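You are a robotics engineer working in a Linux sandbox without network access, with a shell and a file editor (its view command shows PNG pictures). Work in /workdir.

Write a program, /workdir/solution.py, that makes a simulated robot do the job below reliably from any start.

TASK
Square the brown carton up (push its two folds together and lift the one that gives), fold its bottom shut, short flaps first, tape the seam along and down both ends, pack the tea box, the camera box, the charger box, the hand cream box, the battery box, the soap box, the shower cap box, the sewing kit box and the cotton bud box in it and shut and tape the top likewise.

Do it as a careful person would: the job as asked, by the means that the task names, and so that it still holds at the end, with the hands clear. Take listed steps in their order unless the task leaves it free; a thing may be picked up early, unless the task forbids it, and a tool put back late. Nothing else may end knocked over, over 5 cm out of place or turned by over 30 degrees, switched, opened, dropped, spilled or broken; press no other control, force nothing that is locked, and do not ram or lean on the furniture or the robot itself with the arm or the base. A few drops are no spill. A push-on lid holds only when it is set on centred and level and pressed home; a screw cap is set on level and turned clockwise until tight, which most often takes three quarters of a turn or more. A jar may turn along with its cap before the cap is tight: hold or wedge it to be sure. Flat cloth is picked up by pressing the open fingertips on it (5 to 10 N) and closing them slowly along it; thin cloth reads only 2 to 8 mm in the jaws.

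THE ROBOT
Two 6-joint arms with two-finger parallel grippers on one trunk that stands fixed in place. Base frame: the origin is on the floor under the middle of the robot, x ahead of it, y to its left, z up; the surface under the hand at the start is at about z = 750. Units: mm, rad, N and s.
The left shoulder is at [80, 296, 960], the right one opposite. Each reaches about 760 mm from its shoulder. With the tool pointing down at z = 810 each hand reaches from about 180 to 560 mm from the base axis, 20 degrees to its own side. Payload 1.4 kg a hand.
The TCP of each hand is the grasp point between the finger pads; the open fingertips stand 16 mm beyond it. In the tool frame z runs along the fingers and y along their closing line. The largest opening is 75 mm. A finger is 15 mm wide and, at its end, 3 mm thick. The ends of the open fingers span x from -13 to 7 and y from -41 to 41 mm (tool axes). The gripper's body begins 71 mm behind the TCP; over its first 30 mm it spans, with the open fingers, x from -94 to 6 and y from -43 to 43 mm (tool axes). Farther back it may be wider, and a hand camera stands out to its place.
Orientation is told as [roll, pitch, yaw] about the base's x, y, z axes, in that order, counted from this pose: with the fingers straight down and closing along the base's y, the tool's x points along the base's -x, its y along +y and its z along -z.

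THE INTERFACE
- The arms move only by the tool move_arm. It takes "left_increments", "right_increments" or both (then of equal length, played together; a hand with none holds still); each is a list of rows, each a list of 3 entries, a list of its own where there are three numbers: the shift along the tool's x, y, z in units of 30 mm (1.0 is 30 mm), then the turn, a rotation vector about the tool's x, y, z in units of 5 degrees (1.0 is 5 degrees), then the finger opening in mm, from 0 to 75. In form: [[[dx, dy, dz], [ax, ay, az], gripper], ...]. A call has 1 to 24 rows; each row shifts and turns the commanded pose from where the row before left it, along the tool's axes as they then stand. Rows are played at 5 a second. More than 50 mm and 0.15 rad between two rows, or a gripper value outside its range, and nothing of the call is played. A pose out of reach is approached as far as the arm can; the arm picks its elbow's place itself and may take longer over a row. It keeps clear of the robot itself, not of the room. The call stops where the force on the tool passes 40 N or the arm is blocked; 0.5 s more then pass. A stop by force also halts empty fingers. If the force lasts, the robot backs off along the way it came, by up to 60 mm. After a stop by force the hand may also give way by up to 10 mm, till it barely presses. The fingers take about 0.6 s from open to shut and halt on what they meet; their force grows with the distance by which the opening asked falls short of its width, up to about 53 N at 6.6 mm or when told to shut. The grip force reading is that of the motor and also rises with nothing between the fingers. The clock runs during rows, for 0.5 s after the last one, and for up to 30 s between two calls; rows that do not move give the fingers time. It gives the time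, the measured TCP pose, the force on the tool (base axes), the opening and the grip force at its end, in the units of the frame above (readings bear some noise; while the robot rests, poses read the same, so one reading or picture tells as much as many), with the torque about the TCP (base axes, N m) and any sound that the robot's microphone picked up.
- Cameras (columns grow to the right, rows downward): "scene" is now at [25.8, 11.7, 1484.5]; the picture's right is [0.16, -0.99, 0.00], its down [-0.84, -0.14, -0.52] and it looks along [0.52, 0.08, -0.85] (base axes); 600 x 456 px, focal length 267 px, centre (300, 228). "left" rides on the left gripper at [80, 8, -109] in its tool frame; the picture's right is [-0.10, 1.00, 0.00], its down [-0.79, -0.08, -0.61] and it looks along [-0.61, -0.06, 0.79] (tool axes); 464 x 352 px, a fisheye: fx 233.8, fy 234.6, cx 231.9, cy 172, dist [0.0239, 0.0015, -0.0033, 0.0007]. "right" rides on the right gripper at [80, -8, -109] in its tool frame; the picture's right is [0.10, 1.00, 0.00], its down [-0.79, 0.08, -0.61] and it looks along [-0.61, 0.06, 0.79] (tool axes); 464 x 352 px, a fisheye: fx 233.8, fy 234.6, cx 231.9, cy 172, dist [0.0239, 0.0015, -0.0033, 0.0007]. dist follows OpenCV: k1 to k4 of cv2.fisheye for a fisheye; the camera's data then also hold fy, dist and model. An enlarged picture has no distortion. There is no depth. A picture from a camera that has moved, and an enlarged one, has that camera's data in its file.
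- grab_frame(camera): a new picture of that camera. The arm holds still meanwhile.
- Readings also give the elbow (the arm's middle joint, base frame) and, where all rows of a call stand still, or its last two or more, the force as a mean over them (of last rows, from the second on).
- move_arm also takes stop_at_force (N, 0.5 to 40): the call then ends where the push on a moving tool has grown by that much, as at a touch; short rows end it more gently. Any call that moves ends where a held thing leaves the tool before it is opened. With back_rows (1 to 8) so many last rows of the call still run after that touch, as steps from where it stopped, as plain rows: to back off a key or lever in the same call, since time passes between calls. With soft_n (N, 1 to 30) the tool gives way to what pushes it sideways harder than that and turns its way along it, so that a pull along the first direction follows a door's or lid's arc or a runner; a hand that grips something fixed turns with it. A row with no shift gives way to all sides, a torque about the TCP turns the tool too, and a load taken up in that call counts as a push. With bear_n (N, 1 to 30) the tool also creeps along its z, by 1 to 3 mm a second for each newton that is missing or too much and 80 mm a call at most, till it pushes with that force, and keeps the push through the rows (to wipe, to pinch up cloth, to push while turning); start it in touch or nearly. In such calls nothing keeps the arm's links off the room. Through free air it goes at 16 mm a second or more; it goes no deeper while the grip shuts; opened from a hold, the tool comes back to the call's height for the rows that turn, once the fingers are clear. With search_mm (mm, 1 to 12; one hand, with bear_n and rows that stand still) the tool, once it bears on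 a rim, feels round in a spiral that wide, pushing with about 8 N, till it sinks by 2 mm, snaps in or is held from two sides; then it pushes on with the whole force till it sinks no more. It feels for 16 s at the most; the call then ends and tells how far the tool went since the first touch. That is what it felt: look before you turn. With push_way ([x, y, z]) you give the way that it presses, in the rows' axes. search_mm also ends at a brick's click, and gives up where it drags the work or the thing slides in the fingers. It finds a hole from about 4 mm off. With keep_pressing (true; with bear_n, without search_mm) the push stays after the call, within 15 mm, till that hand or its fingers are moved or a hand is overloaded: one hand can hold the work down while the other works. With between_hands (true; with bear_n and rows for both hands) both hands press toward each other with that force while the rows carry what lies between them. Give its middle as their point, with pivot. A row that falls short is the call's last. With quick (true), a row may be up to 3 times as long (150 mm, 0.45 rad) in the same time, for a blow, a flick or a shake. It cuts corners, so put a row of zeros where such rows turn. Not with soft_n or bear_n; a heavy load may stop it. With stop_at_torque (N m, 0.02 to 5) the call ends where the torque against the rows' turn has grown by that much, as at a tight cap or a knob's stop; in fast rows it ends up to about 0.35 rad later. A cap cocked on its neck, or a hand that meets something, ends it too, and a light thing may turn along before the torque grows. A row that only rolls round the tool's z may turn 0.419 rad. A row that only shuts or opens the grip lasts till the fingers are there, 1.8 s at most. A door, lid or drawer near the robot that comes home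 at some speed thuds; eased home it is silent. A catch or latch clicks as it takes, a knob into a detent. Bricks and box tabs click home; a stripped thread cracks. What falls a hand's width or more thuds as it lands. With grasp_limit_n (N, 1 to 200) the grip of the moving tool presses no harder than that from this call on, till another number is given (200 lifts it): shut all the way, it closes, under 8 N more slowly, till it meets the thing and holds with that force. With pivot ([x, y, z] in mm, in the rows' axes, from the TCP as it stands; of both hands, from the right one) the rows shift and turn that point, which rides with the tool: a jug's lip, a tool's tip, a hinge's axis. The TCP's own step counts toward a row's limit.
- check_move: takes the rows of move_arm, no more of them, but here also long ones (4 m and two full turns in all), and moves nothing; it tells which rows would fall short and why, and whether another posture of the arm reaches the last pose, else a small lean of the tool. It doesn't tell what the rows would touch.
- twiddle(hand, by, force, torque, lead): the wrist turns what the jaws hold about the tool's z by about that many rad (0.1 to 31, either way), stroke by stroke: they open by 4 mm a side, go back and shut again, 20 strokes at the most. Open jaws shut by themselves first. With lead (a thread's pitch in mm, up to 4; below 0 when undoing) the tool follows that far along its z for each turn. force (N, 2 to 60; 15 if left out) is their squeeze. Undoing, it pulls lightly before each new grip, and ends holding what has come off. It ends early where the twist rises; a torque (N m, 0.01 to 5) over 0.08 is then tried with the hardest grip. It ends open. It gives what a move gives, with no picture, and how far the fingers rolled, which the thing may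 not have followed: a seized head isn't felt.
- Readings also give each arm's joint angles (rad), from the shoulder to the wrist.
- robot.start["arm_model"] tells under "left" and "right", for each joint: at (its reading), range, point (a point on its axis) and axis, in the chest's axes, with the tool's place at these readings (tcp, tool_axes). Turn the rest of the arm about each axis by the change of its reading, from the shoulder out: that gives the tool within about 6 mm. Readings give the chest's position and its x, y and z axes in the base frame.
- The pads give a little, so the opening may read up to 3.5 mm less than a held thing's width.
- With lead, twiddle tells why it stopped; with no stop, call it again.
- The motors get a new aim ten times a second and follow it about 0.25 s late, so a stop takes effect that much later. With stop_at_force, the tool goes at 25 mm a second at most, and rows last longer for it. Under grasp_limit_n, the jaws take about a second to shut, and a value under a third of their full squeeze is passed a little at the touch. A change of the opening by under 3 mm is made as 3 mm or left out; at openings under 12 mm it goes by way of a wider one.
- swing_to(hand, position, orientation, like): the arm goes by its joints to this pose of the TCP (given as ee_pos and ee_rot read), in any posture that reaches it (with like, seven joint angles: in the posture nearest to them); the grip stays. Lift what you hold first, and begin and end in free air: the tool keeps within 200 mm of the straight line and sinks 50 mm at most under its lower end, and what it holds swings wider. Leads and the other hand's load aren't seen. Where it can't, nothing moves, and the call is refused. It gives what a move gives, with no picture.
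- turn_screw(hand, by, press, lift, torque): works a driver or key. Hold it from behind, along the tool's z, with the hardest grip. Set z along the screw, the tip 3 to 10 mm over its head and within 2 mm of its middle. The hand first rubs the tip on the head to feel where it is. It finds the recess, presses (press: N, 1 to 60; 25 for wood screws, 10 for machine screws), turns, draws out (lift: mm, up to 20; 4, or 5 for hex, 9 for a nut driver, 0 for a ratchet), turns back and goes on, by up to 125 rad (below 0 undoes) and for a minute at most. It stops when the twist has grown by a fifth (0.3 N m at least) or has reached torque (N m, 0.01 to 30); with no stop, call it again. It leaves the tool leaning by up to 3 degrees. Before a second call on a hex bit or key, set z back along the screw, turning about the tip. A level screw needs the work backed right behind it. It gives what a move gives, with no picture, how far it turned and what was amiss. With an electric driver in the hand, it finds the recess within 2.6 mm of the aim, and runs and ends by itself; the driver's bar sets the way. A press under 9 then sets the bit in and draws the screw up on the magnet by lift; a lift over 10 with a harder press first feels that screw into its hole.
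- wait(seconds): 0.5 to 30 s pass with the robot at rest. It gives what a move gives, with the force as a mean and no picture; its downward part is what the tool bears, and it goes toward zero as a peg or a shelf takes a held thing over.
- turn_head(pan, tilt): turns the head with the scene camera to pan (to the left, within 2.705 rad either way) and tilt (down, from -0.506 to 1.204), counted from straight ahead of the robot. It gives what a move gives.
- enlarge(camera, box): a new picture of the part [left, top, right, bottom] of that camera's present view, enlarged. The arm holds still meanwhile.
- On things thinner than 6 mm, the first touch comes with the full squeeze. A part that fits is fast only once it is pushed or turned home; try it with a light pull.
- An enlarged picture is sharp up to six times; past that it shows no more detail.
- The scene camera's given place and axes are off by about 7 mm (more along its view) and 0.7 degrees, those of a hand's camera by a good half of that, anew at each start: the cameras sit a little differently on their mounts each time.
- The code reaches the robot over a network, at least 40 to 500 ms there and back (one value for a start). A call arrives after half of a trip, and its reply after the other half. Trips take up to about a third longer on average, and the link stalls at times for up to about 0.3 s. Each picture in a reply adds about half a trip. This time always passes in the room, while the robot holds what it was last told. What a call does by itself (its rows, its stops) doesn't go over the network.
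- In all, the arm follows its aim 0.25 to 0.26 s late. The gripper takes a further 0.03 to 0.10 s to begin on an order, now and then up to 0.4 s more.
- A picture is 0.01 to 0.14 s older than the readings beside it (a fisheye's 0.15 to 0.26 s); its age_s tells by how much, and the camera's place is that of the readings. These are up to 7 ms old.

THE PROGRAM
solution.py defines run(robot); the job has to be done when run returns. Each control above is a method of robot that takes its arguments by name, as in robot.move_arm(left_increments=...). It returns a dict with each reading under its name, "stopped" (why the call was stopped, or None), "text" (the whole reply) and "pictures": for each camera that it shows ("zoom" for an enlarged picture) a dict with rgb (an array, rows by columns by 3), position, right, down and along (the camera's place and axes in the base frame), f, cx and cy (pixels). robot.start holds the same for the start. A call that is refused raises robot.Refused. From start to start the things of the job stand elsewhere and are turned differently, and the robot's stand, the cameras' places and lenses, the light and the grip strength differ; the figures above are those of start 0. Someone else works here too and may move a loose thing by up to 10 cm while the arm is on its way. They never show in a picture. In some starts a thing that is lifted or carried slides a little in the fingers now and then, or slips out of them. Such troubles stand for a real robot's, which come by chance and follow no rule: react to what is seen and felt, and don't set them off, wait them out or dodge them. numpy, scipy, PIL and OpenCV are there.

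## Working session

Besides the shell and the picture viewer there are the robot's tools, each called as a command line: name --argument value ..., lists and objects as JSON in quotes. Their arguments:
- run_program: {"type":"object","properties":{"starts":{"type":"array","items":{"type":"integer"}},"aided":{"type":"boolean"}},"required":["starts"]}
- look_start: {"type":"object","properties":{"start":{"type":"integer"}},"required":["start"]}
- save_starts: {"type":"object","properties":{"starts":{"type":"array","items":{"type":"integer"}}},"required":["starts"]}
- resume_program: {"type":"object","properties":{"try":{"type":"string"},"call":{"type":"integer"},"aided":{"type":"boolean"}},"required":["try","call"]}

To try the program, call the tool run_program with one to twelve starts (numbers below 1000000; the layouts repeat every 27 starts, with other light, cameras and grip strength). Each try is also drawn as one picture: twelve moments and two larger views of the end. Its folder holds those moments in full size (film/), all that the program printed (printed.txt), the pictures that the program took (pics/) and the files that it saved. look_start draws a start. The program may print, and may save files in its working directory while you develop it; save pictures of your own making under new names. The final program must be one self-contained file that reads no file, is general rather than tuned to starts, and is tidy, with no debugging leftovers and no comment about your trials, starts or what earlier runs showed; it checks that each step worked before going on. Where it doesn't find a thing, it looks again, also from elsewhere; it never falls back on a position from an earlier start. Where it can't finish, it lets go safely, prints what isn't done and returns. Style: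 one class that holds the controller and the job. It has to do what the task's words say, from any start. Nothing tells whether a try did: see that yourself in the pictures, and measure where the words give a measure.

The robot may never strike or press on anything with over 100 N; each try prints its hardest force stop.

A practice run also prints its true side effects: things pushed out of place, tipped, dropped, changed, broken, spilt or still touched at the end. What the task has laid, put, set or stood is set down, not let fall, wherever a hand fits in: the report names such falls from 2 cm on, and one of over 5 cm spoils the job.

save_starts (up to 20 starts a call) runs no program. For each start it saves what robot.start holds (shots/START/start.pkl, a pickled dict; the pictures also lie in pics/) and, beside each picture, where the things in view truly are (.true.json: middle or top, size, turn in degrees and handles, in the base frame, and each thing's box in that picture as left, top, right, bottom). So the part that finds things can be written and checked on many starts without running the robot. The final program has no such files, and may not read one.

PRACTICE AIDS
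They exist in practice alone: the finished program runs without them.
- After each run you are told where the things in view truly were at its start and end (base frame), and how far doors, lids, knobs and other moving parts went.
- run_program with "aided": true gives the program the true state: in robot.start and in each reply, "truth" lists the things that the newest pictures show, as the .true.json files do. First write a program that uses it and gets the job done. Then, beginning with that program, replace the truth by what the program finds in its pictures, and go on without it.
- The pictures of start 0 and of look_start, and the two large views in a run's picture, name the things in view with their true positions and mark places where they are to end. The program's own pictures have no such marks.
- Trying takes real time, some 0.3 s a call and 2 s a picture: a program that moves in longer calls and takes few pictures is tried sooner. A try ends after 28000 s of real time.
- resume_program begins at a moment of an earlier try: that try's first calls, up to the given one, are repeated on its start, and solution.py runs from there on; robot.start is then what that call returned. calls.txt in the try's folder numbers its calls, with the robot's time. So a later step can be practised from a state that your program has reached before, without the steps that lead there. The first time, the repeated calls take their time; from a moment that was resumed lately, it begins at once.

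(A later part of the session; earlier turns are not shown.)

```bash
cd /workdir && ls && wc -l src/*.py dev/*.py
```

```text
dev
dry.py
last.sh
lg.sh
mont.py
pics
runs
shots
show.sh
solution.py
src
start0
tmp
   189 src/a_head.py
   173 src/a_vision.py
    98 src/a_wcarton.py
    31 src/a_xgun.py
   188 src/b_motion.py
   180 src/c_look.py
   412 src/d_job.py
   236 src/e_boxes.py
   138 dev/base.py
    19 dev/body.py
   149 dev/d.py
    11 dev/drystub.py
     9 dev/e1.py
    11 dev/ed.py
    33 dev/geo.py
    19 dev/gun.py
    31 dev/ik.py
    47 dev/kin.py
    30 dev/off.py
    77 dev/sq.py
    36 dev/vis.py
  2117 total
```

```bash
cd /workdir && cat src/d_job.py
```

```text
    # ---------------------------------------------------------------- the carton's frame

    def set_frame(self, origin, yaw):
        """u runs to the right along the carton, v away from the robot."""
        self.origin, self.yaw, self.u, self.v = origin, yaw, heading(yaw - 90), heading(yaw)

    def at(self, a, b, z):
        return self.origin + a * self.u + b * self.v + z * Z

    def both(self, make, *stages):
        """Paths for the two hands from make(hand, *stage)."""
        return {hand: [make(hand, *stage) for stage in stages] for hand in HANDS}

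    def park(self, *hands, aside=0):
        """Takes hands up and aside, out of the head camera's view of the work."""
        self.swing(**{hand: way(vec(310 - aside / 2, (340 + aside) * SIDE[hand], 1040),
                                tool_axes(heading(SIDE[hand] * 10) * 0.3 - Z, -X)) for hand in hands or HANDS})

    # ---------------------------------------------------------------- the tape gun

    def see_gun(self, side):
        """Finds the lying gun with the right hand's camera, from above it with the camera on its nose's side or not."""
        for attempt in range(5):
            if self.gun:
                grip, yaw = self.gun
                self.swing(right=loose_way(RIGHT, grip + 150 * Z + 45 * (side > 0) * heading(yaw),
                                           tool_axes(-Z, side * heading(yaw)), 75))
            else:
                self.park(RIGHT, aside=50 * attempt)
            grip, yaw, match = find_gun(self.look(RIGHT))
            self.report_gun(grip, yaw, match)
            expected, self.gun = self.gun, (grip, yaw) if match > 0.3 else None
            if expected and self.gun and norm(grip - expected[0]) < 30 and abs(wrap(yaw - expected[1])) < 15:
                return
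        raise RuntimeError('cannot find the tape gun')

    def grasp_gun(self, side, *places):
        """Grasps the lying gun by its handle, with the hand camera on its nose's side (1) or the other (-1)."""
        self.limit_grip(RIGHT, 200)
        for _ in range(3):
            self.see_gun(side)
            grip = self.gun[0]
            for lean in range(0, 40, 4):
                poses = [(p + 50 * Z, tool_axes(heading(yaw) * sin(lean) - Z * cos(lean), side * heading(yaw)))
                         for p, yaw in (self.gun, *places)]
                if side > 0 or min(inverse(RIGHT, *pose)[1] for pose in poses) > 0.05:
                    break
            self.move(right=way(*poses[0], 60))
            self.settle(RIGHT)
            self.move(15, right=[way(grip), way(grip=0)])
            if self.holds_gun():
                self.load[RIGHT] = (5.0, side * vec(54, -15, 0))
                return
            self.move(right=[way(grip=75), way(grip + 50 * Z)])
        raise RuntimeError('cannot grasp the tape gun')

    def holds_gun(self):
        return abs(self.opening(RIGHT) - 21.5) < 3.5

    def release_gun(self, grip, yaw):
        self.move(10, right=way(grip + 4 * Z))
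        self.load[RIGHT], self.contact[RIGHT] = (0.0, ZERO), TIP
        self.move(10, right=[way(grip), way(), way(grip=60), way(grip + 50 * Z)])
        self.move(right=loose_way(RIGHT, grip + 130 * Z, self.want[RIGHT][1]))
        self.gun = grip, yaw

    def shift_gun(self, to_grip, to_yaw):
        """Lifts the lying gun a little and lays it down elsewhere. Gives where it lay."""
        places = []
        for _ in range(3):
            self.grasp_gun(-1, (to_grip, to_yaw))
            places.append(self.gun)
            to_R = turn(Z, to_yaw - self.gun[1]) @ self.want[RIGHT][1]
            self.move(15, right=[way(self.gun[0] + 22 * Z), way(to_grip + 22 * Z, to_R)])
            self.release_gun(to_grip, to_yaw)
            self.see_gun(-1)
            if norm(self.gun[0] - to_grip) < 20 and abs(self.gun[1] - to_yaw) < 8:
                return places[0]
        raise RuntimeError('the tape gun does not stay in the hand')

    def set_gun_aside(self):
        """Lays the gun out of the carton's way, turned so that it can be taken the other way round for taping."""
        azimuth = np.degrees(np.arcsin((self.lane - 215) / 450))
        self.gun_rest = np.r_[(arm_base(RIGHT) + 450 * heading(azimuth))[:2], GUN_GRIP], azimuth + 70
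        self.gun_home = self.shift_gun(*self.gun_rest)
        self.park(RIGHT)

    # ---------------------------------------------------------------- squaring

    def drag(self, spots, origin, yaw):
        """Slides the carton to another place under two fingertips, the left and the right one's at spots."""
        paths = {}
        for hand, (a, b, z) in zip(HANDS, spots):
            track = [self.origin + share * (origin - self.origin) + z * Z
                     + turn(Z, self.yaw + share * (yaw - self.yaw)) @ vec(b, -a, 0) for share in (0, 0.33, 0.67, 1)]
            p, q = track[0], track[-1]
            R = within_reach(hand, [p + 60 * Z, q + 60 * Z], tool_axes(-Z, arm_base(hand) - p), (3, 1, 2), 0.12)
            pull = 3 * unit(q - p) - 6 * Z
            paths[hand] = [tip_way(p + 60 * Z, R, 0), tip_way(p + 10 * Z, R), tip_way(p, R, 0, -6 * Z),
                           *[tip_way(point, R, 0, pull) for point in track], tip_way(q, R, 0, -4 * Z),
                           tip_way(q, R), tip_way(q + 60 * Z, R)]
        self.swing(**{hand: path[0] for hand, path in paths.items()})
        self.move(**{hand: path[1] for hand, path in paths.items()})
        self.move(12, pressing=True, **{hand: path[2:] for hand, path in paths.items()})

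    def place_flat(self):
        """Slides the flat carton to where both hands reach its folds."""
        place = vec(495, self.lane, TABLE)
        for _ in range(4):
            self.see_flat(self.flat.centre, 30)
            if norm(self.origin - place) < 18 and abs(self.yaw) < 4:
                return
            self.drag([(-70, -20, 8), (220, -20, 8)], place, 0)
            self.flat = self.flat._replace(centre=place - 85 * Y)
            self.park()
        raise RuntimeError('the flat carton does not slide')

    def open_carton(self):
        for attempt in range(5):
            self.place_flat()
            self.square_up()
            self.park()
            self.see_carton((True, False), (*self.at(50, 0, 0)[:2], self.yaw, 50, 0, 0, 0, 0), (20, 30, 5, 30, 0, 0, 0, 0))
            if self.shear > 50:
                del self.fixtures['flat']
                return
        raise RuntimeError('the carton does not open')

    def at_fold(self, hand, a, z, force, lean):
        """The edge of the upper fingertip at a fold of the flat carton."""
        inward, grip = self.u * SIDE[hand], 0 if hand == LEFT else 10
        R = tool_axes(inward * sin(lean) - Z * cos(lean) + 0.35 * self.v, -self.v)
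        edge = TIP - Y * SIDE[hand] * (3 + grip / 2)
        return way(self.at(a, -10, z + (6 + grip) * sin(lean)) - R @ edge, R, grip, force)

    def square_up(self, left_lean=40, right_lean=37):
        """Pushes the folds together, lifts the right one and takes it well past upright."""
        u = self.u

        def left(a, z, force=ZERO, more=0):
            return self.at_fold(LEFT, a, z, force, left_lean + more)

        def right(a, z, force=ZERO, more=0):
            return self.at_fold(RIGHT, a, z, force, right_lean + more)

        def arc(angle, push):
            return right(120 + 170 * cos(angle), 170 * sin(angle) - 6, -push * (u * cos(angle) + Z * sin(angle)),
                         -angle / 10)

        self.swing(left=left(-140, 90), right=right(310, 90))
        self.move(left=left(-138, 25), right=right(308, 25))
        self.settle(*HANDS)
        self.move(8, pressing=True, left=left(-132, 0, -8 * Z), right=right(304, 0, -6 * Z))
        self.feel(RIGHT, Z)
        self.move(8, pressing=True, right=[right(304, 0, -2 * Z), right(278, 0, -5 * u - 2 * Z)])
        self.origin = self.origin - 12 * u
        self.move(10, pressing=True, left=left(-120, 0, 11 * u - 8 * Z), right=right(290, 0, -14 * u - 2 * Z))
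        stages = ((14, 17), (30, 14), (55, 8), (80, 6), (98, 6))
        self.move(10, pressing=True, right=[arc(*stage) for stage in stages],
                  left=[left(-120, 0, max(push * cos(angle) - 3, 0) * u - 8 * Z, angle / 10) for angle, push in stages])
        self.move(left=[left(-140, 70, more=10), left(-280, 170)])
        self.move(10, right=[arc(115, 7), arc(135, 7), arc(120, 3), arc(105, 3), arc(90, 3), right(210, 215, more=-9)])

    # ---------------------------------------------------------------- turning the carton

    def on_short_flap(self, hand, edge, yaw, tilt, pitch, grip=None, back=0, lift=0, shear=90):
        """A pinch on the near short flap of the carton tilted up about its far edge on the table."""
        ahead, u = heading(yaw), heading(yaw - 90)
        along, across = ahead * cos(tilt) - Z * sin(tilt), ahead * sin(tilt) + Z * cos(tilt)
        flap = u * cos(shear) + across * sin(shear)
        fingers = along * cos(pitch) - flap * sin(pitch)
        p = edge + (3 + lift) * Z - SIDE[hand] * 121 * u + 92 * flap - (self.length - (19 if pitch > 0 else 30)) * along - back * fingers
        return way(p, tool_axes(fingers, -flap), grip)

    def stand_up(self, to_centre, to_yaw):
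        """Takes the lying carton by its near short flaps and stands it on its far end."""
        start, yaw, shear = self.at(0, self.length - 135, 0), self.yaw, self.shear
        end = to_centre - 86 * heading(to_yaw)
        half, half_yaw = vec(485, (start[1] + end[1]) / 2, TABLE), min(to_yaw, to_yaw / 7)
        pinch = self.on_short_flap
        self.swing(left=pinch(LEFT, start + 120 * Z, yaw, 0, 40, 75, 45, 0, shear))
        self.move(left=[pinch(LEFT, start, yaw, 0, 20, 75, 46, 0, shear), pinch(LEFT, start, yaw, 0, 15, 75, 0, 0, shear),
                        way(grip=0)])
        self.note_('pinched')
        self.move(15, left=[pinch(LEFT, start, yaw, 10, 15, 0, 0, 0, 85), pinch(LEFT, (start + half) / 2, yaw, 30, 15),
                            pinch(LEFT, half, half_yaw, 50, 15)])
        self.note_('50')
        self.swing(right=pinch(RIGHT, half, half_yaw, 50, -35, 75, 100))
        self.move(right=[pinch(RIGHT, half, half_yaw, 50, -35), way(grip=0)])
        self.note_('right')
        self.move(left=[way(grip=24), pinch(LEFT, half, half_yaw, 50, -35), way(grip=0)])
        self.note_('regrasped')
        self.move(15, **self.both(pinch, (half, half_yaw, 53, -35, 0, 0, 16), (0.6 * half + 0.4 * end, max(half_yaw, to_yaw / 3) if to_yaw > 0 else to_yaw, 66, -35, 0, 0, 22),
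                                  (end + 15 * Y, min(to_yaw, to_yaw / 2), 84, -35, 0, 0, 24), (end, to_yaw, 93, -35, 0, 0, 22),
                                  (end, to_yaw, 90, -35, 0, 0, -2)))
        self.relax()
        self.set_frame(to_centre + (self.length - 87.5) * Z, to_yaw)

    def carry(self, centre, yaw):
        """Lifts the standing carton by its pinched short flaps and sets it down at another place."""
        Q, to = turn(Z, yaw - self.yaw), np.r_[centre[:2], self.origin[2]]
        paths = {}
        for hand, (p, R, _, _) in self.want.items():
            q = to + Q @ (p - self.origin)
            paths[hand] = [way(p + 12 * Z), way(q + 12 * Z, Q @ R), way(q)]
        self.move(12, **paths)
        self.set_frame(to, yaw)

    def adjust(self, centre, yaw, folds):
        """Carries the pinched carton until it is seen to stand where it should."""
        for _ in range(3):
            self.see_standing(folds, 5, 20)
            if norm((self.origin - centre)[:2]) < 14 and abs(self.yaw - yaw) < 2.5:
                return
            self.carry(centre, yaw)

    def bent(self, hand, end, *folds):
        """The path that folds the upright short flap at one end, pinched by a hand, inward by these angles."""
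        p, R = self.want[hand][:2]
        hinge = np.r_[p[:2], self.origin[2]]
        turns = [turn(heading(self.yaw - 90 + self.shear), fold * SIDE[end]) for fold in folds]
        return [way(hinge + Q @ (p - hinge), Q @ R) for Q in turns]

    def splay(self, to_centre, to_yaw):
        """Bends the short flaps, both still pinched, outward and draws the carton to the packing place."""
        self.move(15, **{hand: self.bent(hand, hand, -25, -50, -78, -42) for hand in HANDS})
        self.note_('splayed')
        self.move(left=[way(grip=30), self.withdrawn(LEFT, 70)])
        p, R = self.want[RIGHT][:2]
        Q = turn(Z, to_yaw - self.yaw)
        self.move(15, right=way(np.r_[to_centre[:2], self.origin[2]] + Q @ (p - self.origin), Q @ R))
        self.move(right=way(grip=30))
        self.move(right=self.withdrawn(RIGHT, 70))

    # ---------------------------------------------------------------- folding

    def crease(self, end):
        self.move(15, right=self.bent(RIGHT, end, 15, 30, 52, 25))
        self.move(right=[way(grip=40), self.withdrawn(RIGHT, 75)])

    def crease_short_flaps(self):
        """Bends both short flaps inward, so that they stay leaning. Both hands pinch them at first."""
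        self.move(left=[way(grip=40), self.withdrawn(LEFT, 70)])
        self.swing(left=self.fingertip(LEFT, -230, 20, 130, 50))
        self.crease(RIGHT)
        self.park()
        self.see_standing((0, 22, 0, 0), (4, 10, 3, 3))
        along = heading(self.yaw - 90 + self.shear)
        R = tool_axes(along * sin(35) - Z * cos(35), -along)
        p = self.at(-121, 6, 66)
        self.swing(right=[loose_way(RIGHT, p + height * Z - 30 * along, R, 60) for height in (95, 60)])
        self.settle(RIGHT)
        self.move(right=[way(p, R), way(grip=0)])
        self.crease(LEFT)
        self.swing(right=self.fingertip(RIGHT, 0, -20, 160, 20))
        self.park(RIGHT)
        self.see_standing((22, 22, 0, 0), (10, 10, 3, 3))

    def fingertip(self, hand, a, b, z, lean, grip=None, force=ZERO):
        """A fingertip over the carton, the hand leaning out over its own end."""
        inward = self.u * SIDE[hand]
        if hand == LEFT:
            return tip_way(self.at(a, b, z), tool_axes(inward * sin(lean) - Z * cos(lean), -Z), grip, force)
        R = tool_axes(inward * sin(lean) - Z * cos(lean) + 0.45 * self.v, -self.v)
        return tip_way(self.at(a, b, z), within_reach(hand, self.at(a, b, z), R), grip, force)

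    def bar(self, a, z, lean=36):
        """The right hand with the slope of its fingers about level, to press the short flaps down."""
        R = tool_axes(-self.u * sin(lean) - Z * cos(lean), -self.u)
        R = within_reach(RIGHT, self.at(a, -10, z), R, (1, 3, 1.2), 0.04)
        return tip_way(self.at(a, -16 - R @ vec(-70, 0, -80) @ self.v, z), R, 0)

    def fold_short_flaps(self):
        self.swing(right=self.bar(10, 125, 45))
        for stage in ((10, 90, 45), (-10, 50, 42), (-35, 0), (-38, -35)):
            self.move(15, right=self.bar(*stage))
            self.note_('right')
        self.move(right=[self.bar(-35, 40), self.bar(-35, 115), self.bar(-120, 115)])
        for stage in ((-115, 85, 34), (-90, 55, 30), (-56, 25, 27), (-52, -8)):
            self.move(15, right=self.bar(*stage))
            self.note_('left')

    def on_long_flap(self, side, fold, grip=None, back=0, up=0):
        """The left hand at the left end of the back (side 1) or front (-1) long flap."""
        flap, pitch = Z * cos(fold) - side * self.v * sin(fold), 6
        fingers = self.u * cos(pitch) - flap * sin(pitch)
        p = self.at(-102 + 84 * side * cos(self.shear), 84 * side, 4 + up) + 60 * flap
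        return way(p - back * fingers, tool_axes(fingers, -flap), grip)

    def fold_long_flaps(self):
        pinch, tip = self.on_long_flap, self.fingertip
        leave = [self.bar(-45, 70), self.bar(0, 130)]
        self.see_standing((85, 85, 0, 0), (6, 6, 3, 3))
        self.swing(left=pinch(1, 0, 60, 70, 30))
        self.settle(LEFT)
        self.move(left=[pinch(1, 0), way(grip=0)])
        self.move(12, left=[pinch(1, fold) for fold in (15, 30, 37)])
        self.note_('back 43')
        self.move(right=leave)
        self.move(12, left=[pinch(1, 60), pinch(1, 74)])
        self.note_('back 76')
        self.swing(right=tip(RIGHT, 85, 14, 120, 25, 0))
        self.move(15, right=[tip(RIGHT, 70, 14, 60, 25), tip(RIGHT, 70, 14, 26, 25)])
        self.move(15, left=pinch(1, 78), right=tip(RIGHT, 70, 14, 18, 25, 0, -3 * Z))
        self.note_('R on')
        self.move(left=[way(grip=12), pinch(1, 78, back=55)])
        self.note_('released')
        self.move(12, right=tip(RIGHT, 70, 14, 7, 25, 0, -8 * Z))
        self.note_('back flat')
        self.move(left=[pinch(-1, 0, 60, 55, 20), pinch(-1, 0), way(grip=0)])
        self.move(12, left=[pinch(-1, fold) for fold in (15, 30, 45, 60, 76)])
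        self.note_('front')
        self.move(left=[way(grip=14), pinch(-1, 50, 50), pinch(-1, 50, back=55, up=8)])
        self.swing(left=self.straddle(-25, 120, a=-130))
        self.move(left=self.straddle(-30, 75))
        self.move(12, left=[self.straddle(-57 + 60 * sin(fold), 4 + 60 * cos(fold), (self.v * cos(fold) - Z * sin(fold)) * push)
                            for fold, push in ((15, 0), (35, 0), (55, 1), (72, 2))] + [self.straddle(0, 7, -12 * Z)])
        self.move(right=[tip(RIGHT, 70, 14, 7, 25), tip(RIGHT, 75, 10, 50, 25), tip(RIGHT, 160, -40, 130, 25)])

    def straddle(self, b, z, force=ZERO, a=-75):
        """The left hand's open fingertips, one for each long flap."""
        R = tool_axes(self.u * sin(35) - Z * cos(35), -self.u)
        return tip_way(self.at(a, b, z), within_reach(LEFT, self.at(a, b, z), R, (2, 1, 2), 0.04), 52, force)

    # ---------------------------------------------------------------- taping

    def take_gun(self):
        """Picks the lying gun up with the hand camera toward its nose."""
        self.grasp_gun(1)
        self.contact[RIGHT] = ROLLER
        grip, R = self.want[RIGHT][:2]
        self.move(15, right=[way(grip + 50 * Z), loose_way(RIGHT, grip + 200 * Z, R)])

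    def roller(self, a, z, lean, push=(0, 0), skew=0):
        """The gun nose down with its roller over the seam; push is along u and z."""
        u = heading(self.yaw - 90 + skew)
        R = tool_axes(np.cross(Z, u), u * sin(lean) - Z * cos(lean))
        return way(self.at(a, 0, z) - R @ ROLLER, R, 0, push[0] * self.u + push[1] * Z)

    def anchor(self, z, force=ZERO, back=0):
        """The left fingertips on the far left corner of the shut carton, out of the gun's way."""
        R = tool_axes(heading(-90) * sin(60) - Z * cos(60), -Z) @ turn(Z, -50)
        return tip_way(self.at(-78, 64, z) - back * R[:, 2], R, 0, force)

    def tape(self):
        roller = self.roller
        self.swing(right=roller(240, 60, 12))
        self.move(right=roller(165, 20, 12))
        self.settle(RIGHT)
        self.troller()
        self.move(15, right=[roller(160, -66, 12)])
        self.move(8, right=[roller(134, -66, 12), roller(134, -66, 12, (-4.5, 0))])
        self.note_('on wall')
        self.feel(RIGHT, self.u, 25)
        self.move(8, right=[roller(134, -6, 12, (-4.5, 0.5)), roller(134, 14, 12), roller(130, 32, 12),
                            roller(112, 30, 12), roller(112, 19, 12), roller(112, 19, 12, (0, -7))])
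        self.feel(RIGHT, Z, 25)
        self.note_('edge')
        self.troller()
        self.move(8, right=roller(30, 19, 12, (-0.5, -7)))
        self.note_('top')
        self.move(left=[self.straddle(0, 7), self.straddle(0, 50), self.straddle(30, 70, a=-200)])
        self.swing(left=self.anchor(50, back=40))
        self.move(left=self.anchor(25))
        self.move(12, left=[self.anchor(7), self.anchor(7, -17 * Z)])
        self.note_('anchored')
        self.move(8, right=[roller(-50, 19, 30, (-0.5, -7), 4), roller(-110, 19, 52, (-0.5, -7), 8)])
        self.note_('far edge')
        self.troller()
        self.move(8, right=[roller(-118, 19, 52, skew=8), roller(-144, 18, 52, skew=8), roller(-144, -8, 52, skew=8),
                            roller(-134, -8, 52, skew=8), roller(-134, -8, 52, (4.5, 0), 8)])
        self.feel(RIGHT, self.u, 25)
        self.note_('round')
        self.move(8, right=roller(-134, -66, 52, (4.5, -0.5), 8))
        self.note_('down')
        self.troller()
        self.move(8, right=[roller(-134, -66, 52, skew=8), roller(-155, -60, 52, skew=8)])
        self.move(left=[self.anchor(7), self.anchor(40, back=30)])
        self.park(LEFT)
        self.move(right=roller(-165, 70, 40, skew=8))

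    def put_gun(self):
        grip, yaw = self.gun_rest
        R = tool_axes(-Z, heading(yaw))
        self.swing(right=[self.roller(240, 80, 12), loose_way(RIGHT, grip + 200 * Z, R)])
        self.move(right=way(grip + 50 * Z, R))
        self.release_gun(grip, yaw)

    def hook(self, hand, centre, yaw, pitch, gap=0, squeeze=0):
        """The pad of the outer one of the open fingers on an end wall, the inner finger beside a long wall."""
        inward, slant = heading(yaw - 90) * SIDE[hand], heading(yaw) * cos(pitch) - Z * sin(pitch)
        R = tool_axes(inward * sin(36) + slant * cos(36), np.cross(slant, heading(yaw - 90)))
        return way(centre - (124 + gap) * inward - R @ self.contact[hand], R, 75, squeeze * inward)

    def lay_down(self, to_centre, to_yaw):
        """Takes the carton between both hands and lays it on its back, its open end toward the robot."""
        start, yaw = self.at(0, -57, -62), self.yaw
        end = to_centre - 15 * heading(to_yaw) + 145 * Z
        top = (start + end) / 2 + 92 * Z
        self.contact = {hand: TIP + 37.5 * SIDE[hand] * Y for hand in HANDS}
        self.swing(**{hand: loose_way(hand, *self.hook(hand, start + 110 * Z, yaw, 45, 60)[:3]) for hand in HANDS})
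        self.move(**self.both(self.hook, (start + 30 * Z, yaw, 35, 70), (start, yaw, 27, 25)))
        self.note_('near')
        self.move(8, **self.both(self.hook, (start, yaw, 27), (start, yaw, 27, 0, 6)))
        self.note_('squeezed')
        for stage in ((start + 70 * Z, yaw, 35, 0, 6), (top, to_yaw, 62, 0, 6), (top, to_yaw, 92, 0, 6),
                      (end + 25 * Z - 20 * X, to_yaw, 94, 0, 6), (end - 5 * Z, to_yaw, 92, 0, 6)):
            self.move(10, **self.both(self.hook, stage))
            self.note_('turning')
        self.move(10, **self.both(self.hook, (end, to_yaw, 92), (end + 10 * Z, to_yaw, 85, 25), (end + 80 * Z, to_yaw, 70, 40)))
        self.contact = {hand: TIP for hand in HANDS}
```

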